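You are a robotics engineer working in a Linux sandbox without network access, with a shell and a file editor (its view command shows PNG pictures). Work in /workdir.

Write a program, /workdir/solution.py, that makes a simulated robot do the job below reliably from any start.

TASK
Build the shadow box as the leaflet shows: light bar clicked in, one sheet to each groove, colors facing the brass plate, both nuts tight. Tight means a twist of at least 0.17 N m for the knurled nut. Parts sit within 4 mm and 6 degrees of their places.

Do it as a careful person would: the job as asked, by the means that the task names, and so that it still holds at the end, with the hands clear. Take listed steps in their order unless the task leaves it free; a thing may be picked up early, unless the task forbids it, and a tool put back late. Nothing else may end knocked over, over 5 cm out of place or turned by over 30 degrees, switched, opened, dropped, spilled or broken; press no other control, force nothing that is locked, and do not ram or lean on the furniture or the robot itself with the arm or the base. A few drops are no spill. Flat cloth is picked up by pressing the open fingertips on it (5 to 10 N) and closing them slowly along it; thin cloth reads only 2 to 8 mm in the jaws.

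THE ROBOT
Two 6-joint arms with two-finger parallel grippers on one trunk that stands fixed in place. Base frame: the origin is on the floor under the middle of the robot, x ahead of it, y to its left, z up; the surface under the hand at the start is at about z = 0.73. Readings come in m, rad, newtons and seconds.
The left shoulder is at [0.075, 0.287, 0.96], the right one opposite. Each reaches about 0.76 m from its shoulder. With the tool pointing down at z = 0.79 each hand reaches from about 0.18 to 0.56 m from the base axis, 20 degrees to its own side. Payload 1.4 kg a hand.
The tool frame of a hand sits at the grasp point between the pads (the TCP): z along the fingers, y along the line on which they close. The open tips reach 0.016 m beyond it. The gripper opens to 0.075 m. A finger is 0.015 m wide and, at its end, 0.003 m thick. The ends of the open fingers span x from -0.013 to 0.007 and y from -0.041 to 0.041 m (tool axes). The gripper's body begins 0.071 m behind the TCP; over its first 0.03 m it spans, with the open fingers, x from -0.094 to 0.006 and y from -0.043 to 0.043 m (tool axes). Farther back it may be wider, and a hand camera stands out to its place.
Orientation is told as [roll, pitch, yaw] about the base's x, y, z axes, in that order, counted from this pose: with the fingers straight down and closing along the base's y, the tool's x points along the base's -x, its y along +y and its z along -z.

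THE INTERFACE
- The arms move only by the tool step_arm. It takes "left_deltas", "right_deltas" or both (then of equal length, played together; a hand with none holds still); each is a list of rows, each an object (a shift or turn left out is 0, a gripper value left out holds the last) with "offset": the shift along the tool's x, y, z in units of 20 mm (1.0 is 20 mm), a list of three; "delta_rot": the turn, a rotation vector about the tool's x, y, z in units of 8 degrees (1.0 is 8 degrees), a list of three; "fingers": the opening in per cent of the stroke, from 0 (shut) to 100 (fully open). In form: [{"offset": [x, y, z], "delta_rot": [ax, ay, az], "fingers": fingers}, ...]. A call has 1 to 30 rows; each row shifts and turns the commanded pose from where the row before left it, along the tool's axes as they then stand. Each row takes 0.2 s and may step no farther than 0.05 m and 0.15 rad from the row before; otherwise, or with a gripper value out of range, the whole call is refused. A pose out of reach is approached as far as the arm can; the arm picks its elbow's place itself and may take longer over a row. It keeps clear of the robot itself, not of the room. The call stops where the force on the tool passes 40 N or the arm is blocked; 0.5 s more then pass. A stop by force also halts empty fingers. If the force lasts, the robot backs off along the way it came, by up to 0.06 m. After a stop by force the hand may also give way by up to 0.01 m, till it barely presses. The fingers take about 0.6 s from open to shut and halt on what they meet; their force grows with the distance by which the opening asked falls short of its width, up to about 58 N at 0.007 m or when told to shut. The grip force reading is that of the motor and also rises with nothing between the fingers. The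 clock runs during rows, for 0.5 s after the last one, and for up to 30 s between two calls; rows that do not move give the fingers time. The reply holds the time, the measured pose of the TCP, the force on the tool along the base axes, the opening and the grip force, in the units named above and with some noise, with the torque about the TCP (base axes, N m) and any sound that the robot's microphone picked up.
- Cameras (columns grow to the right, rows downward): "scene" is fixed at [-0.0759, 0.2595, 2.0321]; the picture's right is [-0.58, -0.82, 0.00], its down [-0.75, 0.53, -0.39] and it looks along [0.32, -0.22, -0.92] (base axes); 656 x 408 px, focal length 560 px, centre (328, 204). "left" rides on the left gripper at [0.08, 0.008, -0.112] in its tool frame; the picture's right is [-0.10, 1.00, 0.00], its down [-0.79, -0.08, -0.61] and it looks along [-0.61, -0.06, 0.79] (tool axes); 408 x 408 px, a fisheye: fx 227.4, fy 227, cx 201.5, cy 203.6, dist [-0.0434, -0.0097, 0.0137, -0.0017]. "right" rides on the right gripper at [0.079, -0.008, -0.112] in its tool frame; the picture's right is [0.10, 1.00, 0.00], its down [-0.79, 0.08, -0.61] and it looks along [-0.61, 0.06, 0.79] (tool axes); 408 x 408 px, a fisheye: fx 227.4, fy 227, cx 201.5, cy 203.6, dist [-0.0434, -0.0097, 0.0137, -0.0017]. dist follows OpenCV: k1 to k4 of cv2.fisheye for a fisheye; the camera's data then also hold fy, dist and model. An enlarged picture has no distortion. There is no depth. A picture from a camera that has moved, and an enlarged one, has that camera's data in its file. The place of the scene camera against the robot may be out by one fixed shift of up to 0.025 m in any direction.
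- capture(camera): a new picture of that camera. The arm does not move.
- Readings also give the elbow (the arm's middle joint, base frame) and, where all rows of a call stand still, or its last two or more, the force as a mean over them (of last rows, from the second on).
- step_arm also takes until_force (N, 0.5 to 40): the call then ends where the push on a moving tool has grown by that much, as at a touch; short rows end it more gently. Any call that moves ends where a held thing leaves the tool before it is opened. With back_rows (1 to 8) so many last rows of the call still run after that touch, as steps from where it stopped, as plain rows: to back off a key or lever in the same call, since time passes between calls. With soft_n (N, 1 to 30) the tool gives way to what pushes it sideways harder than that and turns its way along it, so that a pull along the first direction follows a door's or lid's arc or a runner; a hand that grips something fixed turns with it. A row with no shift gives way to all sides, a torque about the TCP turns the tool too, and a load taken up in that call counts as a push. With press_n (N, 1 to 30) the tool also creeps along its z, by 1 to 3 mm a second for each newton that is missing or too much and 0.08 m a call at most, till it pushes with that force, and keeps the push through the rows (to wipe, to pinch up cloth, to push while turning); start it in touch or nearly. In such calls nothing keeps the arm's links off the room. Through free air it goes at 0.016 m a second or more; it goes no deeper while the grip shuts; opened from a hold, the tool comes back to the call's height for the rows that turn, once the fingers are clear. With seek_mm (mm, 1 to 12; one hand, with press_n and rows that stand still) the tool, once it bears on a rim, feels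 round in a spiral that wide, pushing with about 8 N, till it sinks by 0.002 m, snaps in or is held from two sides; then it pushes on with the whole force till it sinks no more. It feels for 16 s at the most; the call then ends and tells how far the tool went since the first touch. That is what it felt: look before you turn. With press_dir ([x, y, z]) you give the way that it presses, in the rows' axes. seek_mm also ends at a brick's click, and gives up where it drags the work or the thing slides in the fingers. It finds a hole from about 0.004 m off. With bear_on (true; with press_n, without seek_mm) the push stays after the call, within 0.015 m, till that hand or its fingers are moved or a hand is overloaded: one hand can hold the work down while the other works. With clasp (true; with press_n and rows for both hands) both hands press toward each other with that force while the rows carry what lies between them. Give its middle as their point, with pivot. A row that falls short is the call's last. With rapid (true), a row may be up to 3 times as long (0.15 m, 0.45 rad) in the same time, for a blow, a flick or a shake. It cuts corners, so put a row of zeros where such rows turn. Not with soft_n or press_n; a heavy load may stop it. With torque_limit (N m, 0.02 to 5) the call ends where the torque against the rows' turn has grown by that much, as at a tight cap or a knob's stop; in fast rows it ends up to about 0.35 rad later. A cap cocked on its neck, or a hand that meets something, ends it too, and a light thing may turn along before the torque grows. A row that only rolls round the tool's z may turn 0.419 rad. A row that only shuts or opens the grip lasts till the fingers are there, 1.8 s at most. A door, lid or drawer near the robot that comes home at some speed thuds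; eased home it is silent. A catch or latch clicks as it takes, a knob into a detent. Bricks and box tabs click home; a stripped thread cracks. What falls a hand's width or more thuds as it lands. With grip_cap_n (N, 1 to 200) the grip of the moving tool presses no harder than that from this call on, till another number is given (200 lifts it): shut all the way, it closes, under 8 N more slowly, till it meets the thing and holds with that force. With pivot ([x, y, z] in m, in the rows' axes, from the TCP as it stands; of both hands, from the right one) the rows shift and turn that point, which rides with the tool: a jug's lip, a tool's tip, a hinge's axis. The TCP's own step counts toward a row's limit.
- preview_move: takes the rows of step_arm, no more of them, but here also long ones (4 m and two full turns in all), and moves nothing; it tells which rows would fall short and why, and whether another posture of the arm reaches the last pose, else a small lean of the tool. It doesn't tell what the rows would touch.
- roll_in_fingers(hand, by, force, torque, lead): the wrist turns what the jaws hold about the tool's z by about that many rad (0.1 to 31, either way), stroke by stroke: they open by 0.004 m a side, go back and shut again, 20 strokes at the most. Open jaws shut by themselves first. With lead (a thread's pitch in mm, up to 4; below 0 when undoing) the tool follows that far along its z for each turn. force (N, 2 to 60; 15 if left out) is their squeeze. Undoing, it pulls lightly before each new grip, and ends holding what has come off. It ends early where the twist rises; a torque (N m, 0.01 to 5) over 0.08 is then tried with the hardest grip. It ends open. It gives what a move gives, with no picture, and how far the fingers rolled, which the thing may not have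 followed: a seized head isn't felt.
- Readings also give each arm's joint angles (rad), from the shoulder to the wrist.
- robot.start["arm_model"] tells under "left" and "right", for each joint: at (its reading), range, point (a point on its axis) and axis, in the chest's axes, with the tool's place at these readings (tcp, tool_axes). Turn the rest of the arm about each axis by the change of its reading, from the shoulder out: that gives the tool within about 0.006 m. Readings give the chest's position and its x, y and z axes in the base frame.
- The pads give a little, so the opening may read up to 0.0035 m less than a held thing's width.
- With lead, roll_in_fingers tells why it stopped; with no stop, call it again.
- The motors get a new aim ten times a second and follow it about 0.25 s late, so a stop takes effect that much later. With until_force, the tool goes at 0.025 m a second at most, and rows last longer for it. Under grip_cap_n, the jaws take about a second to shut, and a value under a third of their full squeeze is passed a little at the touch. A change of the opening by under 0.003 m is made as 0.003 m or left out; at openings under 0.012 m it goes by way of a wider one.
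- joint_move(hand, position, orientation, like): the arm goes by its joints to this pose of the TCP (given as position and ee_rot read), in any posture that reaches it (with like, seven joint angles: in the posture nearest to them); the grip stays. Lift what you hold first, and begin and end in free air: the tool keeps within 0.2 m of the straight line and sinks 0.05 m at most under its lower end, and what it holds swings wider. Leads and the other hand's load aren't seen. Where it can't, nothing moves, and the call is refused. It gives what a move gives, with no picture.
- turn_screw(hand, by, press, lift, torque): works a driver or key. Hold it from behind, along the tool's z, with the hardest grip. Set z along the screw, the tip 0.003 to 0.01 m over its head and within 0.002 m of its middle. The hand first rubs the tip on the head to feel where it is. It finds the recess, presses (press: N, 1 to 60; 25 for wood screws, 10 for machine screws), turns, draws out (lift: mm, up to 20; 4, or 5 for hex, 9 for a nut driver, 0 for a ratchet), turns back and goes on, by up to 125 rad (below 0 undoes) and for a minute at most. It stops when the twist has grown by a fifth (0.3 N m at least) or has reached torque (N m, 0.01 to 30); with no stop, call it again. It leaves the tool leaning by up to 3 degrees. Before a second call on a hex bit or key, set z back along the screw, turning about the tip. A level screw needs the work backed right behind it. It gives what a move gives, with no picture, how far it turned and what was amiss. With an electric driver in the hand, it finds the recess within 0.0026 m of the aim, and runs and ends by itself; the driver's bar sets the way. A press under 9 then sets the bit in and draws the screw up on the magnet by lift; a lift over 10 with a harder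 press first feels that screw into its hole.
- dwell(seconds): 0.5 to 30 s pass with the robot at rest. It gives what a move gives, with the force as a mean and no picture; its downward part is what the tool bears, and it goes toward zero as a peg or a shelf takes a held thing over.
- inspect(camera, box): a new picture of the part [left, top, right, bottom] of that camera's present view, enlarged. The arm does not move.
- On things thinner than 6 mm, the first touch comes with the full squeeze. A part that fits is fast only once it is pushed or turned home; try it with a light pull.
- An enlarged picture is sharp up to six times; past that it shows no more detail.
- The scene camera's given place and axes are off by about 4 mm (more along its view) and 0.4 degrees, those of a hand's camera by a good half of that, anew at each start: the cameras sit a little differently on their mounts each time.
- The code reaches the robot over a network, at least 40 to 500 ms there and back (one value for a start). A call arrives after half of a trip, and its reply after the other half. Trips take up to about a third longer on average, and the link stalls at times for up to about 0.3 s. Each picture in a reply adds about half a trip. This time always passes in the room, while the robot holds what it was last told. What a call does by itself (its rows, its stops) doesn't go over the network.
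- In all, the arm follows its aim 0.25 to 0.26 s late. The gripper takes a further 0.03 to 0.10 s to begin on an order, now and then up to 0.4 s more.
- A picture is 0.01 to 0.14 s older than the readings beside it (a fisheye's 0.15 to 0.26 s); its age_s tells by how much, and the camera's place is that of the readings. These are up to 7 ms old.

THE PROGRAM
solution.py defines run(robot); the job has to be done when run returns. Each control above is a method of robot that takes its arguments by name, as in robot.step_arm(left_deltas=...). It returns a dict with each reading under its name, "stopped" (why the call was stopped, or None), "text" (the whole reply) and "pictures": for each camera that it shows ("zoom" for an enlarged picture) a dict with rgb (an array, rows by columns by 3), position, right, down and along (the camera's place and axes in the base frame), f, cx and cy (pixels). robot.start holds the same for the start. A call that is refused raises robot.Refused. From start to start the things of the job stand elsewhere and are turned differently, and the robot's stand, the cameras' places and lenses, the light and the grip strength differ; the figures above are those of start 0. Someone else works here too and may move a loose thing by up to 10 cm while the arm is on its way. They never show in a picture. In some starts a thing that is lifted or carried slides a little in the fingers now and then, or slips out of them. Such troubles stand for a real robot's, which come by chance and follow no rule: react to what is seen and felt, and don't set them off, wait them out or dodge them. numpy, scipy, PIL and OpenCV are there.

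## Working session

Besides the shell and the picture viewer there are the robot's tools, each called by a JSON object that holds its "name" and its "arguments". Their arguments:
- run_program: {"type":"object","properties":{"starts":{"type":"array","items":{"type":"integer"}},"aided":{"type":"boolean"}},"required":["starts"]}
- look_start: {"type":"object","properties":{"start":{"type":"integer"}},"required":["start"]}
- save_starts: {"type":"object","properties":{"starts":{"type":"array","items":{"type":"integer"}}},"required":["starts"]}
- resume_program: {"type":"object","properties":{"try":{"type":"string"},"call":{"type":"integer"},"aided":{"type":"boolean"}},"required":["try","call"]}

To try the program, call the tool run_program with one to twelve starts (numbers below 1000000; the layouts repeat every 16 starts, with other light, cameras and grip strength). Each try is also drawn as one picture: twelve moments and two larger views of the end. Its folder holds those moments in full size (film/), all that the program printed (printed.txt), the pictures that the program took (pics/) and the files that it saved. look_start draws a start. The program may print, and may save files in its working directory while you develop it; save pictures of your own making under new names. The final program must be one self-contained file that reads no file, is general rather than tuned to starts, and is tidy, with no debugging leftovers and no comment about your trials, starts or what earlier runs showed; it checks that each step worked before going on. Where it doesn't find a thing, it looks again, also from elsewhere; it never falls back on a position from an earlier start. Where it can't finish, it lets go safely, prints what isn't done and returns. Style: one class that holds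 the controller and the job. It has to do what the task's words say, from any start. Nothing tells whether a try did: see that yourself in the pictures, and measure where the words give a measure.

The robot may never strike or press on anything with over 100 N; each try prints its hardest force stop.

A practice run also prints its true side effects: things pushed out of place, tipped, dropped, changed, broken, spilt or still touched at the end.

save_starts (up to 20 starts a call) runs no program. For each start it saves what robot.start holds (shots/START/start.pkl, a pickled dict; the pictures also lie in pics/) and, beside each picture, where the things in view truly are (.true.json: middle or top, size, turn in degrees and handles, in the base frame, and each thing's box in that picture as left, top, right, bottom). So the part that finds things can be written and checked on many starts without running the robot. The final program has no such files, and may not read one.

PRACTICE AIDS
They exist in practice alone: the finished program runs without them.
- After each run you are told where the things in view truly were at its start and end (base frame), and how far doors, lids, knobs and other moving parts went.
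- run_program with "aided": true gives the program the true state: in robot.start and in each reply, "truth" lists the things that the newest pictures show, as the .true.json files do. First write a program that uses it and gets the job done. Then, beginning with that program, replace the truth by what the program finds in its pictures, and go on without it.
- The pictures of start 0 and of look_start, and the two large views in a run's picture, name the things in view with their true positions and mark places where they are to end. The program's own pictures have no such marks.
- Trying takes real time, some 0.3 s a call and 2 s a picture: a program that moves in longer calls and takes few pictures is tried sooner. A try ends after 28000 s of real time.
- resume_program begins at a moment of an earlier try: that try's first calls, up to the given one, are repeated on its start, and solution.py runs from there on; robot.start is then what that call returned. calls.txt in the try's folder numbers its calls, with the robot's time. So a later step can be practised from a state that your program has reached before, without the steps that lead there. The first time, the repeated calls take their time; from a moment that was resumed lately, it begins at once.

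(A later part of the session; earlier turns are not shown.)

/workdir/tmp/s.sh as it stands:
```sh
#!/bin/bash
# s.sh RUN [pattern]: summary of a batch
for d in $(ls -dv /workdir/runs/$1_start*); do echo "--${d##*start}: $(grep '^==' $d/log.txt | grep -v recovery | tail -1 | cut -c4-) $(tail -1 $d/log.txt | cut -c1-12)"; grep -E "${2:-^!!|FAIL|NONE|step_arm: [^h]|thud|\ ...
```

{"name": "run_program", "arguments": {"starts": [82,83,84,85,86,87,88,89,90,91,92,93], "aided": true}}

```text
start 82: the program ran to its end; ended at 1481 s after 790 calls; force stops 0; side effects: none; picture: runs/066_start82/film.png
truly, at the start (base frame, m): shadow box plinth middle [0.332, -0.071, 0.813], turned -37.0 degrees; grooved side middle [0.285, 0.145, 0.801], turned -90.0 degrees; grooved side middle [0.435, 0.145, 0.801], turned -90.0 degrees; rabbit paper-cut middle [0.362, 0.278, 0.791], turned -90.0 degrees; cat paper-cut middle [0.486, 0.278, 0.791], turned -90.0 degrees; squirrel paper-cut middle [0.238, 0.278, 0.791], turned -90.0 degrees; fir paper-cut middle [0.424, 0.278, 0.791], turned -90.0 degrees; moon paper-cut middle [0.299, 0.278, 0.791], turned -90.0 degrees; front pane middle [0.431, -0.354, 0.791], turned -89.0 degrees; back board middle [0.481, -0.353, 0.791], turned -89.0 degrees; shadow box lid middle [0.272, -0.356, 0.753], turned -89.0 degrees; light bar middle [0.379, -0.355, 0.744], turned -89.0 degrees; knurled nut middle [0.44, -0.239, 0.742], turned 106.0 degrees; knurled nut middle [0.373, -0.256, 0.742], turned -40.0 degrees; woodwork tray middle [0.355, -0.355, 0.742], turned -89.0 degrees; paper-cut tray middle [0.36, 0.24, 0.742], turned -90.0 degrees
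truly, at the end (base frame, m): shadow box plinth middle [0.286, -0.035, 0.813], turned -92.0 degrees; grooved side middle [0.289, 0.043, 0.805], turned -92.0 degrees; grooved side middle [0.283, -0.113, 0.805], turned 88.0 degrees; rabbit paper-cut middle [0.258, -0.034, 0.813], turned -92.0 degrees; cat paper-cut middle [0.272, -0.035, 0.813], turned -92.0 degrees; squirrel paper-cut middle [0.286, -0.035, 0.813], turned -92.0 degrees; fir paper-cut middle [0.3, -0.036, 0.813], turned -92.0 degrees; moon paper-cut middle [0.314, -0.037, 0.813], turned -92.0 degrees; front pane middle [0.245, -0.034, 0.813], turned -92.0 degrees; shadow box lid middle [0.287, -0.034, 0.889], turned -92.0 degrees; knurled nut middle [0.29, 0.064, 0.89], turned -20.0 degrees; knurled nut middle [0.283, -0.134, 0.89], turned -93.0 degrees; woodwork tray middle [0.355, -0.355, 0.742], turned -89.0 degrees; paper-cut tray middle [0.36, 0.24, 0.742], turned -90.0 degrees
The shadow box is built.

start 83: the program ran to its end; ended at 1557 s after 782 calls; force stops 0; side effects: none; picture: runs/066_start83/film.png
truly, at the start (base frame, m): shadow box plinth middle [0.367, -0.042, 0.813], turned 25.0 degrees; grooved side middle [0.335, 0.145, 0.801], turned -90.0 degrees; grooved side middle [0.485, 0.145, 0.801], turned -90.0 degrees; rabbit paper-cut middle [0.412, 0.278, 0.791], turned -90.0 degrees; cat paper-cut middle [0.536, 0.278, 0.791], turned -90.0 degrees; squirrel paper-cut middle [0.288, 0.278, 0.791], turned -90.0 degrees; fir paper-cut middle [0.474, 0.278, 0.791], turned -90.0 degrees; moon paper-cut middle [0.349, 0.278, 0.791], turned -90.0 degrees; front pane middle [0.489, -0.35, 0.791], turned -90.0 degrees; back board middle [0.539, -0.35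, 0.791], turned -90.0 degrees; shadow box lid middle [0.327, -0.35, 0.753], turned -90.0 degrees; light bar middle [0.434, -0.35, 0.744], turned -90.0 degrees; knurled nut middle [0.503, -0.236, 0.742], turned -97.0 degrees; knurled nut middle [0.434, -0.451, 0.742], turned 90.0 degrees; paper-cut tray middle [0.41, 0.24, 0.742], turned -90.0 degrees; woodwork tray middle [0.41, -0.35, 0.742], turned -90.0 degrees
truly, at the end (base frame, m): shadow box plinth middle [0.289, -0.032, 0.813], turned -90.0 degrees; grooved side middle [0.29, 0.046, 0.805], turned -90.0 degrees; grooved side middle [0.289, -0.11, 0.805], turned 90.0 degrees; rabbit paper-cut middle [0.261, -0.034, 0.813], turned -90.0 degrees; cat paper-cut middle [0.275, -0.032, 0.813], turned -90.0 degrees; squirrel paper-cut middle [0.289, -0.033, 0.813], turned -90.0 degrees; fir paper-cut middle [0.303, -0.035, 0.813], turned -90.0 degrees; moon paper-cut middle [0.317, -0.032, 0.813], turned -90.0 degrees; front pane middle [0.248, -0.031, 0.813], turned -90.0 degrees; shadow box lid middle [0.29, -0.032, 0.889], turned -90.0 degrees; knurled nut middle [0.29, 0.067, 0.89], turned 159.0 degrees; knurled nut middle [0.289, -0.131, 0.89], turned 76.0 degrees; woodwork tray middle [0.41, -0.35, 0.742], turned -90.0 degrees; paper-cut tray middle [0.41, 0.24, 0.742], turned -90.0 degrees
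The shadow box is built.

start 84: the program ran to its end; ended at 157 s after 122 calls; force stops 0; side effects: none; picture: runs/066_start84/film.png
truly, at the start (base frame, m): shadow box plinth middle [0.405, 0.001, 0.813], turned 42.0 degrees; grooved side middle [0.385, 0.195, 0.801], turned -90.0 degrees; grooved side middle [0.535, 0.195, 0.801], turned -90.0 degrees; rabbit paper-cut middle [0.462, 0.328, 0.791], turned -90.0 degrees; cat paper-cut middle [0.586, 0.328, 0.791], turned -90.0 degrees; squirrel paper-cut middle [0.338, 0.328, 0.791], turned -90.0 degrees; fir paper-cut middle [0.524, 0.328, 0.791], turned -90.0 degrees; moon paper-cut middle [0.399, 0.328, 0.791], turned -90.0 degrees; front pane middle [0.536, -0.3, 0.791], turned -90.0 degrees; back board middle [0.586, -0.3, 0.791], turned -90.0 degrees; shadow box lid middle [0.377, -0.3, 0.753], turned -90.0 degrees; light bar middle [0.484, -0.3, 0.744], turned -90.0 degrees; knurled nut middle [0.499, -0.186, 0.742], turned -105.0 degrees; knurled nut middle [0.484, -0.401, 0.742], turned 90.0 degrees; woodwork tray middle [0.46, -0.3, 0.742], turned -90.0 degrees; paper-cut tray middle [0.46, 0.29, 0.742], turned -90.0 degrees
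truly, at the end (base frame, m): shadow box plinth middle [0.33, -0.004, 0.813], turned -91.0 degrees; grooved side middle [0.385, 0.195, 0.801], turned -90.0 degrees; grooved side middle [0.535, 0.195, 0.801], turned -90.0 degrees; rabbit paper-cut middle [0.462, 0.328, 0.791], turned -90.0 degrees; cat paper-cut middle [0.586, 0.328, 0.791], turned -90.0 degrees; squirrel paper-cut middle [0.338, 0.328, 0.791], turned -90.0 degrees; fir paper-cut middle [0.524, 0.328, 0.791], turned -90.0 degrees; moon paper-cut middle [0.399, 0.328, 0.791], turned -90.0 degrees; front pane middle [0.536, -0.3, 0.791], turned -90.0 degrees; back board middle [0.586, -0.3, 0.791], turned -90.0 degrees; shadow box lid middle [0.377, -0.3, 0.753], turned -90.0 degrees; light bar middle [0.484, -0.3, 0.744], turned -90.0 degrees; knurled nut middle [0.499, -0.186, 0.742], turned -105.0 degrees; knurled nut middle [0.484, -0.401, 0.742], turned 90.0 degrees; paper-cut tray middle [0.46, 0.29, 0.742], turned -90.0 degrees; woodwork tray middle [0.46, -0.3, 0.742], turned -90.0 degrees
Setback: the right arm does not reach there.
Setback: the right arm does not reach there.
Setback: the right arm does not reach there.
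Setback: the right arm does not reach there.
Setback: the right arm does not reach there.
Not done: click in the light bar, set in the right side, set in the left side, tell the sheets apart, slide in the back board, slide in the moon, slide in the fir, slide in the squirrel, slide in the cat, slide in the rabbit, slide in the front pane, put on the lid, start the right nut, run down the right nut, start the left nut, tighten the nuts, put the trays back.

start 85: the program ran to its end; ended at 1640 s after 764 calls; force stops 0; side effects: none; picture: runs/066_start85/film.png
truly, at the start (base frame, m): shadow box plinth middle [0.32, -0.131, 0.813], turned -32.0 degrees; grooved side middle [0.285, 0.095, 0.801], turned -90.0 degrees; grooved side middle [0.435, 0.095, 0.801], turned -90.0 degrees; rabbit paper-cut middle [0.362, 0.228, 0.791], turned -90.0 degrees; cat paper-cut middle [0.486, 0.228, 0.791], turned -90.0 degrees; squirrel paper-cut middle [0.238, 0.228, 0.791], turned -90.0 degrees; fir paper-cut middle [0.424, 0.228, 0.791], turned -90.0 degrees; moon paper-cut middle [0.299, 0.228, 0.791], turned -90.0 degrees; front pane middle [0.436, -0.4, 0.791], turned -90.0 degrees; back board middle [0.486, -0.4, 0.791], turned -90.0 degrees; shadow box lid middle [0.277, -0.4, 0.753], turned -90.0 degrees; light bar middle [0.384, -0.4, 0.744], turned -90.0 degrees; knurled nut middle [0.384, -0.299, 0.742], turned 90.0 degrees; knurled nut middle [0.375, -0.514, 0.742], turned 14.0 degrees; woodwork tray middle [0.36, -0.4, 0.742], turned -90.0 degrees; paper-cut tray middle [0.36, 0.19, 0.742], turned -90.0 degrees
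truly, at the end (base frame, m): shadow box plinth middle [0.279, -0.08, 0.813], turned -89.0 degrees; grooved side middle [0.278, -0.002, 0.805], turned -89.0 degrees; grooved side middle [0.28, -0.158, 0.805], turned 91.0 degrees; rabbit paper-cut middle [0.252, -0.081, 0.813], turned -89.0 degrees; cat paper-cut middle [0.265, -0.081, 0.813], turned -89.0 degrees; squirrel paper-cut middle [0.279, -0.081, 0.813], turned -89.0 degrees; fir paper-cut middle [0.293, -0.08, 0.813], turned -89.0 degrees; moon paper-cut middle [0.307, -0.08, 0.813], turned -89.0 degrees; front pane middle [0.237, -0.081, 0.813], turned -89.0 degrees; shadow box lid middle [0.279, -0.081, 0.889], turned -89.0 degrees; knurled nut middle [0.278, 0.019, 0.89], turned -22.0 degrees; knurled nut middle [0.28, -0.179, 0.89], turned 102.0 degrees; woodwork tray middle [0.36, -0.4, 0.742], turned -90.0 degrees; paper-cut tray middle [0.36, 0.19, 0.742], turned -90.0 degrees
The shadow box is built.

start 86: the program ran to its end; ended at 1793 s after 807 calls; force stops 0; side effects: none; picture: runs/066_start86/film.png
truly, at the start (base frame, m): shadow box plinth middle [0.401, 0.011, 0.813], turned -28.0 degrees; grooved side middle [0.335, 0.195, 0.801], turned -90.0 degrees; grooved side middle [0.485, 0.195, 0.801], turned -90.0 degrees; rabbit paper-cut middle [0.412, 0.328, 0.791], turned -90.0 degrees; cat paper-cut middle [0.536, 0.328, 0.791], turned -90.0 degrees; squirrel paper-cut middle [0.288, 0.328, 0.791], turned -90.0 degrees; fir paper-cut middle [0.474, 0.328, 0.791], turned -90.0 degrees; moon paper-cut middle [0.349, 0.328, 0.791], turned -90.0 degrees; front pane middle [0.487, -0.3, 0.791], turned -89.0 degrees; back board middle [0.537, -0.299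, 0.791], turned -89.0 degrees; shadow box lid middle [0.324, -0.304, 0.753], turned -89.0 degrees; light bar middle [0.431, -0.302, 0.744], turned -89.0 degrees; knurled nut middle [0.469, -0.193, 0.742], turned -141.0 degrees; knurled nut middle [0.433, -0.403, 0.742], turned 91.0 degrees; paper-cut tray middle [0.41, 0.29, 0.742], turned -90.0 degrees; woodwork tray middle [0.407, -0.302, 0.742], turned -89.0 degrees
truly, at the end (base frame, m): shadow box plinth middle [0.301, -0.001, 0.813], turned -89.0 degrees; grooved side middle [0.3, 0.077, 0.805], turned -88.0 degrees; grooved side middle [0.303, -0.079, 0.805], turned 92.0 degrees; front pane middle [0.259, -0.002, 0.813], turned -89.0 degrees; shadow box lid middle [0.302, -0.001, 0.889], turned -89.0 degrees; knurled nut middle [0.299, 0.098, 0.89], turned 165.0 degrees; woodwork tray middle [0.407, -0.302, 0.742], turned -89.0 degrees; paper-cut tray middle [0.41, 0.29, 0.742], turned -90.0 degrees
Setback: the right arm has stopped: stopped in row 10 (right hand): the held thing left the tool; the commanded pose is now the measured one.
The shadow box is built.

start 87: the program ran to its end; ended at 1647 s after 853 calls; force stops 0; side effects: none; picture: runs/066_start87/film.png
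truly, at the start (base frame, m): shadow box plinth middle [0.451, -0.071, 0.813], turned 87.0 degrees; grooved side middle [0.331, 0.113, 0.801], turned -86.0 degrees; grooved side middle [0.481, 0.123, 0.801], turned -86.0 degrees; rabbit paper-cut middle [0.399, 0.251, 0.791], turned -86.0 degrees; cat paper-cut middle [0.523, 0.259, 0.791], turned -86.0 degrees; squirrel paper-cut middle [0.275, 0.242, 0.791], turned -86.0 degrees; fir paper-cut middle [0.461, 0.255, 0.791], turned -86.0 degrees; moon paper-cut middle [0.336, 0.246, 0.791], turned -86.0 degrees; front pane middle [0.489, -0.4, 0.791], turned -90.0 degrees; back board middle [0.539, -0.4, 0.791], turned -90.0 degrees; shadow box lid middle [0.327, -0.4, 0.753], turned -90.0 degrees; light bar middle [0.434, -0.4, 0.744], turned -90.0 degrees; knurled nut middle [0.529, -0.293, 0.742], turned 24.0 degrees; knurled nut middle [0.464, -0.299, 0.742], turned 4.0 degrees; paper-cut tray middle [0.399, 0.213, 0.742], turned -86.0 degrees; woodwork tray middle [0.41, -0.4, 0.742], turned -90.0 degrees
truly, at the end (base frame, m): shadow box plinth middle [0.288, -0.069, 0.813], turned -90.0 degrees; grooved side middle [0.288, 0.009, 0.805], turned -90.0 degrees; grooved side middle [0.288, -0.147, 0.805], turned 90.0 degrees; rabbit paper-cut middle [0.261, -0.067, 0.813], turned -90.0 degrees; front pane middle [0.247, -0.068, 0.813], turned -90.0 degrees; shadow box lid middle [0.288, -0.07, 0.889], turned -90.0 degrees; knurled nut middle [0.288, 0.03, 0.89], turned -88.0 degrees; knurled nut middle [0.288, -0.168, 0.89], turned -49.0 degrees; woodwork tray middle [0.41, -0.4, 0.742], turned -90.0 degrees; paper-cut tray middle [0.399, 0.213, 0.742], turned -86.0 degrees
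Setback: the right arm has stopped: stopped in row 5 (right hand): the held thing left the tool; the commanded pose is now the measured one.
The shadow box is built.

start 88: the program ran to its end; ended at 1758 s after 822 calls; force stops 0; side effects: none; picture: runs/066_start88/film.png
truly, at the start (base frame, m): shadow box plinth middle [0.328, -0.025, 0.813], turned 76.0 degrees; grooved side middle [0.28, 0.162, 0.801], turned -89.0 degrees; grooved side middle [0.43, 0.164, 0.801], turned -89.0 degrees; rabbit paper-cut middle [0.355, 0.296, 0.791], turned -89.0 degrees; cat paper-cut middle [0.479, 0.298, 0.791], turned -89.0 degrees; squirrel paper-cut middle [0.226, 0.294, 0.791], turned -89.0 degrees; fir paper-cut middle [0.417, 0.297, 0.791], turned -89.0 degrees; moon paper-cut middle [0.292, 0.295, 0.791], turned -89.0 degrees; front pane middle [0.439, -0.35, 0.791], turned -90.0 degrees; back board middle [0.489, -0.35, 0.791], turned -90.0 degrees; shadow box lid middle [0.277, -0.35, 0.753], turned -90.0 degrees; light bar middle [0.384, -0.35, 0.744], turned -90.0 degrees; knurled nut middle [0.384, -0.249, 0.742], turned 90.0 degrees; knurled nut middle [0.455, -0.456, 0.742], turned 55.0 degrees; woodwork tray middle [0.36, -0.35, 0.742], turned -90.0 degrees; paper-cut tray middle [0.353, 0.258, 0.742], turned -89.0 degrees
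truly, at the end (base frame, m): shadow box plinth middle [0.297, -0.024, 0.813], turned -89.0 degrees; grooved side middle [0.296, 0.054, 0.805], turned -89.0 degrees; grooved side middle [0.298, -0.102, 0.805], turned 91.0 degrees; rabbit paper-cut middle [0.27, -0.025, 0.813], turned -89.0 degrees; cat paper-cut middle [0.284, -0.025, 0.813], turned -89.0 degrees; squirrel paper-cut middle [0.297, -0.025, 0.813], turned -89.0 degrees; fir paper-cut middle [0.311, -0.023, 0.813], turned -89.0 degrees; moon paper-cut middle [0.326, -0.025, 0.813], turned -89.0 degrees; front pane middle [0.256, -0.023, 0.813], turned -89.0 degrees; shadow box lid middle [0.297, -0.025, 0.889], turned -89.0 degrees; knurled nut middle [0.296, 0.075, 0.89], turned 50.0 degrees; knurled nut middle [0.298, -0.123, 0.89], turned -6.0 degrees; woodwork tray middle [0.36, -0.35, 0.742], turned -90.0 degrees; paper-cut tray middle [0.353, 0.258, 0.742], turned -89.0 degrees
The shadow box is built.

start 89: the program ran to its end; ended at 1214 s after 909 calls; force stops 0; side effects: none; picture: runs/066_start89/film.png
truly, at the start (base frame, m): shadow box plinth middle [0.303, 0.01, 0.813], turned -6.0 degrees; grooved side middle [0.235, 0.195, 0.801], turned -90.0 degrees; grooved side middle [0.385, 0.195, 0.801], turned -90.0 degrees; rabbit paper-cut middle [0.312, 0.328, 0.791], turned -90.0 degrees; cat paper-cut middle [0.436, 0.328, 0.791], turned -90.0 degrees; squirrel paper-cut middle [0.188, 0.328, 0.791], turned -90.0 degrees; fir paper-cut middle [0.374, 0.328, 0.791], turned -90.0 degrees; moon paper-cut middle [0.249, 0.328, 0.791], turned -90.0 degrees; front pane middle [0.385, -0.288, 0.791], turned -90.0 degrees; back board middle [0.435, -0.289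, 0.791], turned -90.0 degrees; shadow box lid middle [0.222, -0.287, 0.753], turned -90.0 degrees; light bar middle [0.315, -0.265, 0.739], turned 87.0 degrees; knurled nut middle [0.431, -0.402, 0.742], turned -17.0 degrees; knurled nut middle [0.328, -0.389, 0.742], turned 90.0 degrees; woodwork tray middle [0.305, -0.288, 0.742], turned -90.0 degrees; paper-cut tray middle [0.31, 0.29, 0.742], turned -90.0 degrees
truly, at the end (base frame, m): shadow box plinth middle [0.247, 0.088, 0.813], turned -96.0 degrees; grooved side middle [0.255, 0.165, 0.805], turned -96.0 degrees; grooved side middle [0.239, 0.01, 0.805], turned 84.0 degrees; rabbit paper-cut middle [0.219, 0.093, 0.813], turned -96.0 degrees; cat paper-cut middle [0.233, 0.091, 0.813], turned -96.0 degrees; squirrel paper-cut middle [0.247, 0.09, 0.813], turned -96.0 degrees; fir paper-cut middle [0.261, 0.088, 0.813], turned -96.0 degrees; moon paper-cut middle [0.275, 0.087, 0.813], turned -96.0 degrees; front pane middle [0.401, -0.147, 0.769], turned -3.0 degrees; back board middle [0.288, 0.086, 0.813], turned -96.0 degrees; shadow box lid middle [0.185, -0.159, 0.767], turned -87.0 degrees; knurled nut middle [0.375, -0.243, 0.745], turned 61.0 degrees; knurled nut middle [0.288, -0.068, 0.765], turned -109.0 degrees; paper-cut tray middle [0.332, 0.323, 0.742], turned -96.0 degrees; woodwork tray middle [0.268, -0.151, 0.756], turned -84.0 degrees
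Setback: something is in the left arm's way.
Setback: the right arm has stopped: stopped in row 5 (right hand): the held thing left the tool; the commanded pose is now the measured one.
Setback: something holds the right arm back.
Setback: the front pane has slipped from the fingers.
Setback: the front pane is not to be found.
Setback: the front pane is not to be found.
Not done: slide in the front pane, put on the lid, start the right nut, run down the right nut, start the left nut, tighten the nuts, put the trays back.

start 90: the program ran to its end; ended at 1769 s after 904 calls; force stops 0; side effects: none; picture: runs/066_start90/film.png
truly, at the start (base frame, m): shadow box plinth middle [0.48, -0.045, 0.813], turned 77.0 degrees; grooved side middle [0.385, 0.145, 0.801], turned -90.0 degrees; grooved side middle [0.535, 0.145, 0.801], turned -90.0 degrees; rabbit paper-cut middle [0.462, 0.278, 0.791], turned -90.0 degrees; cat paper-cut middle [0.586, 0.278, 0.791], turned -90.0 degrees; squirrel paper-cut middle [0.338, 0.278, 0.791], turned -90.0 degrees; fir paper-cut middle [0.524, 0.278, 0.791], turned -90.0 degrees; moon paper-cut middle [0.399, 0.278, 0.791], turned -90.0 degrees; front pane middle [0.539, -0.35, 0.791], turned -90.0 degrees; back board middle [0.589, -0.35, 0.791], turned -90.0 degrees; shadow box lid middle [0.377, -0.35, 0.753], turned -90.0 degrees; light bar middle [0.484, -0.35, 0.744], turned -90.0 degrees; knurled nut middle [0.559, -0.242, 0.742], turned -30.0 degrees; knurled nut middle [0.484, -0.451, 0.742], turned 90.0 degrees; woodwork tray middle [0.46, -0.35, 0.742], turned -90.0 degrees; paper-cut tray middle [0.46, 0.24, 0.742], turned -90.0 degrees
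truly, at the end (base frame, m): shadow box plinth middle [0.332, -0.031, 0.813], turned -89.0 degrees; grooved side middle [0.331, 0.047, 0.805], turned -89.0 degrees; grooved side middle [0.334, -0.109, 0.805], turned 91.0 degrees; rabbit paper-cut middle [0.305, -0.033, 0.813], turned -89.0 degrees; cat paper-cut middle [0.319, -0.031, 0.813], turned -89.0 degrees; squirrel paper-cut middle [0.333, -0.032, 0.813], turned -89.0 degrees; fir paper-cut middle [0.346, -0.03, 0.813], turned -89.0 degrees; moon paper-cut middle [0.361, -0.032, 0.813], turned -89.0 degrees; front pane middle [0.29, -0.029, 0.813], turned -89.0 degrees; shadow box lid middle [0.333, -0.032, 0.889], turned -89.0 degrees; knurled nut middle [0.331, 0.068, 0.89], turned -142.0 degrees; knurled nut middle [0.334, -0.13, 0.89], turned 24.0 degrees; woodwork tray middle [0.43, -0.354, 0.742], turned -90.0 degrees; paper-cut tray middle [0.459, 0.236, 0.742], turned -91.0 degrees
The shadow box is built.

start 91: the program ran to its end; ended at 1744 s after 860 calls; force stops 0; side effects: none; picture: runs/066_start91/film.png
truly, at the start (base frame, m): shadow box plinth middle [0.46, 0.08, 0.813], turned -168.0 degrees; grooved side middle [0.381, 0.257, 0.801], turned -90.0 degrees; grooved side middle [0.531, 0.258, 0.801], turned -90.0 degrees; rabbit paper-cut middle [0.457, 0.39, 0.791], turned -90.0 degrees; cat paper-cut middle [0.581, 0.391, 0.791], turned -90.0 degrees; squirrel paper-cut middle [0.333, 0.39, 0.791], turned -90.0 degrees; fir paper-cut middle [0.519, 0.391, 0.791], turned -90.0 degrees; moon paper-cut middle [0.395, 0.39, 0.791], turned -90.0 degrees; front pane middle [0.539, -0.25, 0.791], turned -90.0 degrees; back board middle [0.589, -0.25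, 0.791], turned -90.0 degrees; shadow box lid middle [0.377, -0.25, 0.753], turned -90.0 degrees; light bar middle [0.484, -0.25, 0.744], turned -90.0 degrees; knurled nut middle [0.467, -0.145, 0.742], turned 157.0 degrees; knurled nut middle [0.513, -0.355, 0.742], turned 90.0 degrees; woodwork tray middle [0.46, -0.25, 0.742], turned -90.0 degrees; paper-cut tray middle [0.455, 0.352, 0.742], turned -90.0 degrees
truly, at the end (base frame, m): shadow box plinth middle [0.329, 0.033, 0.813], turned -88.0 degrees; grooved side middle [0.326, 0.111, 0.805], turned -88.0 degrees; grooved side middle [0.332, -0.045, 0.805], turned 92.0 degrees; rabbit paper-cut middle [0.301, 0.031, 0.813], turned -87.0 degrees; cat paper-cut middle [0.315, 0.031, 0.813], turned -88.0 degrees; squirrel paper-cut middle [0.329, 0.034, 0.813], turned -88.0 degrees; fir paper-cut middle [0.343, 0.032, 0.813], turned -88.0 degrees; moon paper-cut middle [0.357, 0.033, 0.813], turned -88.0 degrees; front pane middle [0.286, 0.031, 0.813], turned -88.0 degrees; shadow box lid middle [0.329, 0.032, 0.889], turned -88.0 degrees; knurled nut middle [0.325, 0.132, 0.89], turned 105.0 degrees; knurled nut middle [0.333, -0.066, 0.89], turned 62.0 degrees; paper-cut tray middle [0.455, 0.351, 0.742], turned -91.0 degrees; woodwork tray middle [0.455, -0.25, 0.742], turned -90.0 degrees
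The shadow box is built.

start 92: the program ran to its end; ended at 1856 s after 859 calls; force stops 0; side effects: none; picture: runs/066_start92/film.png
truly, at the start (base frame, m): shadow box plinth middle [0.488, -0.068, 0.813], turned 166.0 degrees; grooved side middle [0.435, 0.145, 0.801], turned -90.0 degrees; grooved side middle [0.585, 0.145, 0.801], turned -90.0 degrees; rabbit paper-cut middle [0.512, 0.278, 0.791], turned -90.0 degrees; cat paper-cut middle [0.636, 0.278, 0.791], turned -90.0 degrees; squirrel paper-cut middle [0.388, 0.278, 0.791], turned -90.0 degrees; fir paper-cut middle [0.574, 0.278, 0.791], turned -90.0 degrees; moon paper-cut middle [0.449, 0.278, 0.791], turned -90.0 degrees; front pane middle [0.589, -0.35, 0.791], turned -90.0 degrees; back board middle [0.639, -0.35, 0.791], turned -90.0 degrees; shadow box lid middle [0.427, -0.35, 0.753], turned -90.0 degrees; light bar middle [0.534, -0.35, 0.744], turned -90.0 degrees; knurled nut middle [0.534, -0.249, 0.742], turned 90.0 degrees; knurled nut middle [0.608, -0.455, 0.742], turned 126.0 degrees; woodwork tray middle [0.51, -0.35, 0.742], turned -90.0 degrees; paper-cut tray middle [0.51, 0.24, 0.742], turned -90.0 degrees
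truly, at the end (base frame, m): shadow box plinth middle [0.382, -0.03, 0.813], turned -90.0 degrees; grooved side middle [0.381, 0.048, 0.805], turned -90.0 degrees; grooved side middle [0.382, -0.108, 0.805], turned 90.0 degrees; rabbit paper-cut middle [0.354, -0.032, 0.813], turned -90.0 degrees; cat paper-cut middle [0.367, -0.031, 0.813], turned -90.0 degrees; squirrel paper-cut middle [0.382, -0.031, 0.813], turned -90.0 degrees; fir paper-cut middle [0.395, -0.031, 0.813], turned -90.0 degrees; moon paper-cut middle [0.41, -0.032, 0.813], turned -90.0 degrees; front pane middle [0.34, -0.031, 0.813], turned -90.0 degrees; back board middle [0.423, -0.031, 0.813], turned -90.0 degrees; shadow box lid middle [0.381, -0.03, 0.889], turned -90.0 degrees; knurled nut middle [0.382, -0.129, 0.89], turned 91.0 degrees; knurled nut middle [0.381, 0.069, 0.89], turned -77.0 degrees; woodwork tray middle [0.507, -0.353, 0.742], turned -90.0 degrees
The shadow box is built.

start 93: the program ran to its end; ended at 1474 s after 785 calls; force stops 0; side effects: none; picture: runs/066_start93/film.png
truly, at the start (base frame, m): shadow box plinth middle [0.424, -0.09, 0.813], turned -104.0 degrees; grooved side middle [0.335, 0.095, 0.801], turned -90.0 degrees; grooved side middle [0.485, 0.095, 0.801], turned -90.0 degrees; rabbit paper-cut middle [0.412, 0.228, 0.791], turned -90.0 degrees; cat paper-cut middle [0.536, 0.228, 0.791], turned -90.0 degrees; squirrel paper-cut middle [0.288, 0.228, 0.791], turned -90.0 degrees; fir paper-cut middle [0.474, 0.228, 0.791], turned -90.0 degrees; moon paper-cut middle [0.349, 0.228, 0.791], turned -90.0 degrees; front pane middle [0.489, -0.4, 0.791], turned -90.0 degrees; back board middle [0.539, -0.4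, 0.791], turned -90.0 degrees; shadow box lid middle [0.327, -0.4, 0.753], turned -90.0 degrees; light bar middle [0.434, -0.4, 0.744], turned -90.0 degrees; knurled nut middle [0.43, -0.289, 0.742], turned 80.0 degrees; knurled nut middle [0.456, -0.489, 0.742], turned 117.0 degrees; paper-cut tray middle [0.41, 0.19, 0.742], turned -90.0 degrees; woodwork tray middle [0.41, -0.4, 0.742], turned -90.0 degrees
truly, at the end (base frame, m): shadow box plinth middle [0.291, -0.078, 0.813], turned -89.0 degrees; grooved side middle [0.29, 0.0, 0.805], turned -89.0 degrees; grooved side middle [0.292, -0.156, 0.805], turned 91.0 degrees; rabbit paper-cut middle [0.263, -0.078, 0.813], turned -89.0 degrees; cat paper-cut middle [0.277, -0.078, 0.813], turned -89.0 degrees; squirrel paper-cut middle [0.291, -0.078, 0.813], turned -89.0 degrees; fir paper-cut middle [0.305, -0.078, 0.813], turned -89.0 degrees; moon paper-cut middle [0.319, -0.077, 0.813], turned -89.0 degrees; front pane middle [0.249, -0.078, 0.813], turned -89.0 degrees; shadow box lid middle [0.291, -0.078, 0.889], turned -89.0 degrees; knurled nut middle [0.29, 0.021, 0.89], turned -33.0 degrees; knurled nut middle [0.292, -0.177, 0.89], turned 77.0 degrees; woodwork tray middle [0.41, -0.4, 0.742], turned -90.0 degrees; paper-cut tray middle [0.41, 0.19, 0.742], turned -90.0 degrees
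The shadow box is built.
```

```bash
cd /workdir; N=8 W=130 tmp/s.sh 066 '^!!|FAIL|NONE|thud'
```

```text
--82: put the trays back: checkpoint 790 t=1481 cpu=139 end t=1481
--83: put the trays back: checkpoint 782 t=1557 cpu=133 end t=1557
--84: turn the plinth: checkpoint 101 t=133 cpu=20 end t=156
!! light bar: the right arm does not reach there @fit_bar>fetch_tray>slide_tray>drag>take_hold>travel>posture
--85: put the trays back: checkpoint 764 t=1639 cpu=136 end t=1639
--86: put the trays back: checkpoint 807 t=1792 cpu=133 end t=1792
 #473 step_arm: heard: thud | stopped in row 10 (right hand): the held thing left the tool
!! right nut: the right arm has stopped: stopped in row 10 (right hand): the held thing left the tool @start_nut>bring>bring>trave
--87: put the trays back: checkpoint 853 t=1646 cpu=130 end t=1646
!! right nut: the right arm has stopped: stopped in row 5 (right hand): the held thing left the tool @start_nut>take_to>take>rise>
--88: put the trays back: checkpoint 822 t=1757 cpu=135 end t=1757
--89: slide in the rabbit: checkpoint 500 t=903 cpu=130 end t=1214
!! light bar: something is in the left arm's way @fit_bar>take>set_right>pass_on>take_hold>travel
!! front pane: the right arm has stopped: stopped in row 5 (right hand): the held thing left the tool @fit_sheet>take>rise>glide>p
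!! front pane: something holds the right arm back @fit_sheet>take>rise>glide>play>play
!! front pane: the front pane has slipped from the fingers @fit_sheet>bring>bring>sight_load
 pick[207] right front pane NONE 0.18 0.07 0.26 0.16 0.15 -0.14 0.10 0.08 0.13 0.33 0.10 0.30 0.04 0.13 0.05 -0.10 0.14 0.11 0.15 
 pick[221] right front pane NONE 0.15 0.10 0.14 0.06 0.29 0.16 0.13 0.01 -0.03 -0.20 -0.20 0.10 0.10 0.20 0.00 -0.20 -0.11 -0.04 0
 pick[306] right front pane NONE 0.25 0.20 0.09 0.23 0.32 0.24 0.38 0.42 0.12 0.22 0.32 0.10 0.12 0.41 0.24 0.19 0.35 0.28 0.23 0.
 pick[350] right front pane NONE 0.12 0.07 0.00 0.02 0.17 0.07 0.20 0.22 -0.01 0.28 0.26 0.05 0.18 0.27 0.16 0.16 0.03 -0.11 0.26 
--90: put the trays back: checkpoint 904 t=1769 cpu=136 end t=1769
 pick[45] right left nut NONE 0.05 0.20 0.00 0.14 0.00 0.00 0.12 0.00 0.22 0.00 0.00 0.00 0.16 ev -8
 pick[51] right left nut NONE 0.06 0.00 0.00 0.00 0.00 0.00 0.00 0.00 0.00 ev -40
 pick[65] right left nut NONE 0.00 0.00 0.00 0.00 0.20 0.00 0.00 0.07 0.00 0.00 0.00 0.00 0.00 0.00 0.00 0.00 0.00 ev 0
--91: put the trays back: checkpoint 860 t=1744 cpu=129 end t=1744
 pick[42] right left nut NONE 0.10 0.00 0.00 0.00 0.01 0.30 0.00 0.00 0.00 0.00 0.00 ev -2
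--92: put the trays back: checkpoint 859 t=1855 cpu=148 end t=1855
--93: put the trays back: checkpoint 785 t=1474 cpu=152 end t=1474
```

```bash
cd /workdir; ls; wc -l src/*.py; cat dev/build.sh; ls tmp | head -100
```

```text
__pycache__
dev
pics
runs
shots
solution.py
src
start0
tmp
   216 src/a_math.py
   190 src/b_shapes.py
   166 src/c_vision.py
   368 src/d_filter.py
   131 src/e_motion.py
   149 src/f_plan.py
   267 src/g_find.py
   258 src/h_hold.py
   122 src/i_seat.py
   211 src/j_steps.py
    81 src/k_main.py
  2159 total
#!/bin/bash
# usage: dev/build.sh 'python line or file' [run_startN call] -> solution.py
cd /workdir; cat src/[a-y]_*.py | sed 's/evidence=-np.inf)/evidence=-np.inf, count=0, surprise=0.0)/; s/^\( *\)\(fit.evidence = .*\)/\1\2; fit.count, fit.surprise, fit.marks = len(misses), np.linalg.norm(white), marks/' | cat - dev/dbg.py dev/devjob.py > solution.py
if [ -f "$1" ]; then cat "$1" >> solution.py; else echo "$1" >> solution.py; fi
if [ -n "$2" ]; then python3 -c "
import base64,zlib,glob
f=glob.glob('runs/$2/ck_$3.pkl')[0]
print('CK=%r'%base64.b64encode(zlib.compress(open(f,'rb').read())).decode())" >> solution.py; fi
python3 -m py_compile solution.py && echo built
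ck.py
d1.txt
d2.txt
dbr.py
dry.py
e1.py
e2.py
e3.py
e4.py
e5.py
e6.py
ed.py
f1.py
f2.py
f3.py
fall.py
feas.py
feas2.py
feas3.py
final.py
fing.py
fing2.py
h.py
ht.py
k.py
l.sh
lf.py
lg.py
m.png
m1.png
mont.py
mv.py
o1.txt
o2.txt
oc.py
rb.py
rec.py
res1.pkl
rp.py
s.sh
s1.py
s2.py
s3.py
scenes0.png
scenes1.png
sd.py
seg.sh
sl.py
src_039
src_041
src_055
src_057
src_059
src_v1
src_v2
steps.py
sv.py
sv2.py
t1.py
t10.py
t11.py
t2.py
t3.py
t4.py
t5.py
t6.py
t7.py
t8.py
t9.py
tab.py
v.py
w.py
x.py
x.sh
```

```bash
cd /workdir; cat src/j_steps.py src/k_main.py
```

```text
    # ------------------------------------------------------------ the leaflet's steps

    def fit_bar(self):
        def plans(_):
            return [(tilt / 50 + abs(x) / 500, pinch((x, 0, 9), yaw, tilt * DEG),
                     spot(0, 35 * MM, 22 * MM, way)) for x, yaw, tilt, way
                    in product((-20, 0, 20), (0, np.pi), (0, 10, 20), (0, np.pi))]

        name = "light bar"
        self.begin(name)
        if self.parts[name].parent == "wood tray":
            self.fetch_tray("right", 0)
        lying = [spin(-X * np.pi / 2) @ pinch((x, -9, -2.8), yaw, tilt * DEG)
                 for tilt in (0, 10) for x in both(35) for yaw in (0, np.pi)]
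        hand, place = self.take(name, "right", plans, 22 * MM, 0.04, lying)
        self.bring(hand, name, place, 4.5 * MM, fan(45, 30) * HANDS[hand])
        self.clicked = False
        self.enter(hand, name, place, 4.5 * MM)
        for force in (8, 14, 20, 26, 32):
            self.press(hand, name, place, force)
            if self.clicked:
                self.let_go(hand, name, place, 14 * MM, spread(0.3, 0.3, 1))
                return self.stand_back(OTHER[hand])
        self.let_go(hand, name, lifted(place, 2 * MM), 14 * MM, spread(0.5, 0.5, 1))
        raise Setback("the light bar has not clicked")

    def take_to(self, hand, name, plans, gap, height, makeshift):
        """Gets a part into one given hand; the other may have to stand it on the box first."""
        first, place = self.take(name, hand, plans, gap, height, makeshift)
        if first == hand:
            return place
        self.set_down(first, name, place, gap)
        return self.take(name, hand, plans, gap, height)[1]

    def fit_side(self, hand):
        def plans(taker):
            slot = spot(-78.25 * MM * side, 0, 8 * MM, np.pi / 2 * (1 - side))
            halts = [spot(x * MM * side, y * MM, 26 * MM, side * np.pi / 2)
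                     for x, y in ((0, 0), (0, -30), (15, -40))]
            return [(abs(tilt) / 40 + k / 10,
                     pinch((0, 21 * HANDS[taker], 110), 90 * DEG * HANDS[taker], tilt * DEG), place)
                    for tilt in (-10, 0, 10, 20, 30)
                    for k, place in enumerate([slot] if taker == hand else halts)]

        name, side = hand + " side", HANDS[hand]
        place = self.take_to(hand, name, plans, 26 * MM, 0.05, edge_pinches(50, 107, np.pi / 2))
        self.bring(hand, name, place, 18 * MM, fan(60, 60) * side)
        self.enter(hand, name, place, 18 * MM, -50 * MM * side * Y, [4])
        for force in (4, 10, 20):
            if self.press(hand, name, place, force) < 1.5 * MM:
                break
        self.sight_load(name)
        self.confirm(name, place, 10 * MM, 8 * MM)
        self.leave(hand, name, place, 21 * MM, spread(0.3, 0.3, 0.3, 0.1, 0.12, 0.2))

    def sort_trays(self):
        for hand, nearest in (("left", 0.345), ("right", 0)):
            self.begin(TRAYS[hand], hand)
            self.fetch_tray(hand, nearest)
            self.sort_sheets(hand)

    def fit_sheet(self, name):
        def plans(taker):
            yaw = np.pi / 2 * (1 - HANDS[taker])
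            return [(abs(x) / 500 + tilt / 200, pinch((x, 0, 100), yaw, tilt * DEG), place)
                    for x in (-30, -15, 0, 15, 30) for tilt in range(0, 41, 5)]

        place = spot(0, (3 - list(SHEETS).index(name)) * 14 * MM, 26 * MM)
        hand, _ = self.take(name, "left", plans, 20 * MM, 0.122, edge_pinches(76.4, 100))
        self.bring(hand, name, place, 114 * MM, np.r_[fan(35, 30), fan(130, 15)] * HANDS[hand])
        self.enter(hand, name, place, 114 * MM, stages=[98, 75, 1])
        self.sight_load(name)
        self.confirm(name, place, 10 * MM, 8 * MM)
        self.leave(hand, name, place, 7 * MM, spread(2, 0.5, 0.5, 0.3, 0.3, 0.3))

    def fit_lid(self):
        """A lid that is on the rods already is not lifted again, as it would jam on them."""
        def plans(_):
            standing = np.pi * round(heading(self.parts[name].pose) / np.pi)
            return [(abs(yaw % 180 - 90) / -300 + tilt / 30,
                     pinch((0, 0, 21), yaw * DEG, tilt * DEG), spot(z=140 * MM, yaw=way))
                    for yaw in range(0, 360, 15) for tilt in (0, 10)
                    for way in ([standing] if threaded else (0, np.pi))]

        name, threaded = "lid", self.parts["lid"].parent == "plinth"
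        hand, place = self.take(name, "right", plans, 36 * MM, 0 if threaded else 0.05)
        if threaded:
            self.post_cameras(hand, name, place, fan(60, 60) * HANDS[hand])
        else:
            self.bring(hand, name, place, 27 * MM, fan(60, 60) * HANDS[hand])
            self.enter(hand, name, place, 27 * MM, stages=[12])
        self.stir(hand, name, place)
        self.leave(hand, name, place, 34 * MM, spread(0.5, 0.5, 0.3, 0.2, 0.2, 0.3))

    def start_nut(self, hand):
        """Slips a nut over a rod, down to where the thread begins."""
        def plans(taker):
            here = heading(self.where(name))
            skew = here - heading(self.where("plinth"))
            targets = [(-99, 0)] if taker == hand else [(-35, -35), (0, -42)]
            lasts = (-45, -30, -60) if taker == hand else (60, 45, 75, 90)
            return [(0.1 * k + tilt / 20,
                     pinch((0, 0, 3 + tilt / 10), first * DEG - here, tilt * DEG),
                     spot(x * MM * side, y * MM, LID_TOP, (last * side - first) * DEG + skew))
                    for first in range(-90, 91, 15) for tilt in (0, 25)
                    for k, last in enumerate(lasts) for x, y in targets]

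        name, side = NUTS[hand], HANDS[hand]
        rolled = [spot(z=7.5 * MM, yaw=a * DEG) @ spin(X * np.pi / 2) @ pinch(0 * Z, yaw * DEG)
                  for a in range(0, 360, 15) for yaw in range(0, 360, 90)]
        place = self.take_to(hand, name, plans, 35 * MM, 0.04, rolled)
        self.bring(hand, name, place, 15 * MM)
        self.enter(hand, name, place, 15 * MM)
        if self.press(hand, name, place, 0) < 2.5 * MM:
            self.parts[name].pose = self.parts[name].pose @ spot(z=14 * MM) @ spin(X * np.pi)
            self.toppled.add(name)
            raise Setback(f"the {name} passes the thread, so it is upside down")
        self.relax(hand)
        self.put(name, lifted(place, 6 * MM), spread(0.3, 0.3, 0.6), "plinth")
        self.grip(hand, 38 * MM)

    def round_nut(self, name, yaw):
        return frame(self.where(name)[:3, 3]) @ pinch((0, 0, 4), yaw)

    def facing(self, hand):
        """The hand's turn about the upright, counted so that it does not jump within its range."""
        middle = -HANDS[hand] * 45 * DEG
        return middle + wrap(heading(self.where(hand) @ frame(rotation=DOWN)) - middle)

    def sweep(self, hand, name):
        """The hand's turns, clockwise, for the longest stroke that it can make on a nut."""
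        yaws = np.arange(105, -106, -7.5) * DEG - HANDS[hand] * 45 * DEG
        fine = [self.reaches(hand, self.round_nut(name, yaw), 0.06) for yaw in yaws]
        return max(np.split(yaws, np.flatnonzero(np.diff(fine)) + 1)[not fine[0]::2], key=len)

    def wind_back(self, hand, name, yaw):
        """Turns the open hand round a nut for a new stroke; returns its height over the lid."""
        now = self.facing(hand)
        turns = np.linspace(now, yaw, int(abs(yaw - now) / 0.135) + 2)[1:]
        self.glide(hand, *[self.round_nut(name, a) for a in turns], pace=0.05)
        self.sight_nut(hand, name)
        self.glide(hand, self.round_nut(name, yaw))
        return self.parts[name].pose[2, 3] - LID_TOP

    def sight_nut(self, hand, name):
        """Measures a nut on its rod, if it can be against the box."""
        self.loosen("plinth", spread(1.5, 1.5, yaw=1))
        self.loosen(name, spread(z=0.25))
        picture = self.photo(hand, carry(self.where(name), 5 * NUT.corners))
        if not any(self.see(picture, name, *others, strays=[("plinth", spread(6, 6, yaw=3))])
                   for others in (self.woodwork("plinth"), [])):
            raise Setback(f"the {name} is not seen on its rod", "plinth")

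    def twist(self, hand, name):
        """Turns a nut on in small steps, and tells if it takes the twist that is asked for."""
        proofs = 0
        for yaw in self.facing(hand) - np.arange(1, 26) * 3 * DEG:
            pose = self.round_nut(name, yaw)
            if proofs == 3 or not self.reaches(hand, pose, 0.02):
                break
            self.glide(hand, pose, pace=0.05, free=False, push=-BEARING * Z)
            proofs += self.reply[hand + "_torque"][2] > TIGHT + WRIST_FRICTION
        return proofs >= 2

    def stroke(self, hand, name, yaws, seating):
        """Turns a nut on; returns the angle and whether it is tight.

        While the nut seats, the hand bears down on it, which keeps the box from turning along.
        """
        self.grip(hand, 0)
        start, tight = self.facing(hand), False
        if self.holds(hand, name):
            try:
                self.play(hand, [self.arms[hand].wish] * 3, free=False, push=-BEARING * Z * seating)
                self.glide(hand, *[self.round_nut(name, yaw) for yaw in yaws], pace=0.05,
                           free=False, push=self.arms[hand].push, torque_limit=1.5 * TIGHT)
            except Setback:
                tight = seating and self.holds(hand, name) and self.twist(hand, name)
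        angle = start - self.facing(hand)
        self.relax(hand)
        self.grip(hand, 38 * MM)
        self.parts[name].pose = lifted(self.parts[name].pose, -angle / (2 * np.pi) * PITCH)
        return angle, tight

    def screw(self, hand, slack=-np.inf):
        """Turns a nut till it is tight or stands a given slack over the lid; returns the angle."""
        name, total = NUTS[hand], 0
        self.begin(name, hand)
        yaws = self.sweep(hand, name)
        if np.linalg.norm((self.where(hand) - self.round_nut(name, 0))[:3, 3]) > 8 * MM:
            self.grip(hand, 38 * MM)
            self.travel(hand, lifted(self.round_nut(name, yaws[0]), 0.025))
            self.sight_nut(hand, name)
        for _ in range(int(70 / (yaws[0] - yaws[-1]))):
            height = self.wind_back(hand, name, yaws[0])
            done = height < slack
            if not done:
                angle, done = self.stroke(hand, name, yaws, height < 3 * MM)
                total += angle
            if done:
                self.rise(hand, 0.03)
                return total
        raise Setback(f"the {name} does not come tight")

    def tighten_nuts(self):
        """Goes from nut to nut, as one may ease the other, till one is found tight as it stands."""
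        for count, hand in enumerate([*HANDS] * 4):
            if self.screw(hand) < 65 * DEG and count >= 2:
                return
        raise Setback("the nuts do not stay tight")

    # ------------------------------------------------------------ the whole job

    def steps(self):
        return [("find the parts", self.survey),
                ("turn the plinth", self.face_plinth),
                ("click in the light bar", self.fit_bar),
                ("set in the right side", partial(self.fit_side, "right")),
                ("set in the left side", partial(self.fit_side, "left")),
                ("tell the sheets apart", self.sort_trays),
                *[(f"slide in the {name}", partial(self.fit_sheet, name)) for name in SHEETS],
                ("put on the lid", self.fit_lid),
                ("start the right nut", partial(self.start_nut, "right")),
                ("run down the right nut", partial(self.screw, "right", 2 * MM)),
                ("start the left nut", partial(self.start_nut, "left")),
                ("tighten the nuts", self.tighten_nuts),
                ("put the trays back", self.return_trays)]

    def recover(self, lost):
        """Draws the hands clear after a setback, and notes what has to be looked for again."""
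        for hand in HANDS:
            self.relax(hand)
            for name in self.load(hand):
                if not self.holds(hand, name):
                    self.attach(name, None, spread())
                    lost += (name,)
            with suppress(Setback):
                self.come_clear(hand)
        for name in lost:
            parent = self.parts[name].parent
            if parent in BASES:
                self.missing.add(parent)
            if parent is None or (parent in BASES and "plinth" not in lost
                                  and name in (*LOOSE, *SHEETS, *self.strayed)):
                self.missing.add(name)
            if name not in BASES:
                self.strayed.add(name)

    def attempt(self, step):
        """Tries a step a few times, and tells if it has worked.

        A setback may have shifted the trays, so they are looked for again before the next step.
        """
        lost = None
        for count in range(5):
            try:
                if count:
                    self.recover(lost)
                step()
                self.missing.update(TRAYS.values() if count else ())
                return True
            except Setback as setback:
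                print(f"Setback: {setback}.")
                lost = setback.lost
        return False

    def give_up(self, hand):
        """Sets a load down where it was taken from, and moves the hand out of the way."""
        for name in self.load(hand):
            origin = self.parts[name].origin @ inverse(self.parts[name].pose)
            with suppress(Setback):
                self.travel(hand, lifted(origin, 0.04))
                self.glide(hand, origin, pace=4 * MM, free=False)
            self.attach(name, None, spread())
        self.grip(hand, self.arms[hand].gap + 0.012)
        self.stand_back(hand)

    def run(self):
        steps = self.steps()
        while steps and self.attempt(steps[0][1]):
            steps.pop(0)
        if steps:
            for hand in HANDS:
                self.give_up(hand)
            print("Not done: " + ", ".join(title for title, _ in steps) + ".")
        else:
            print("The shadow box is built.")


def run(robot):
    ShadowBoxJob(robot).run()
```

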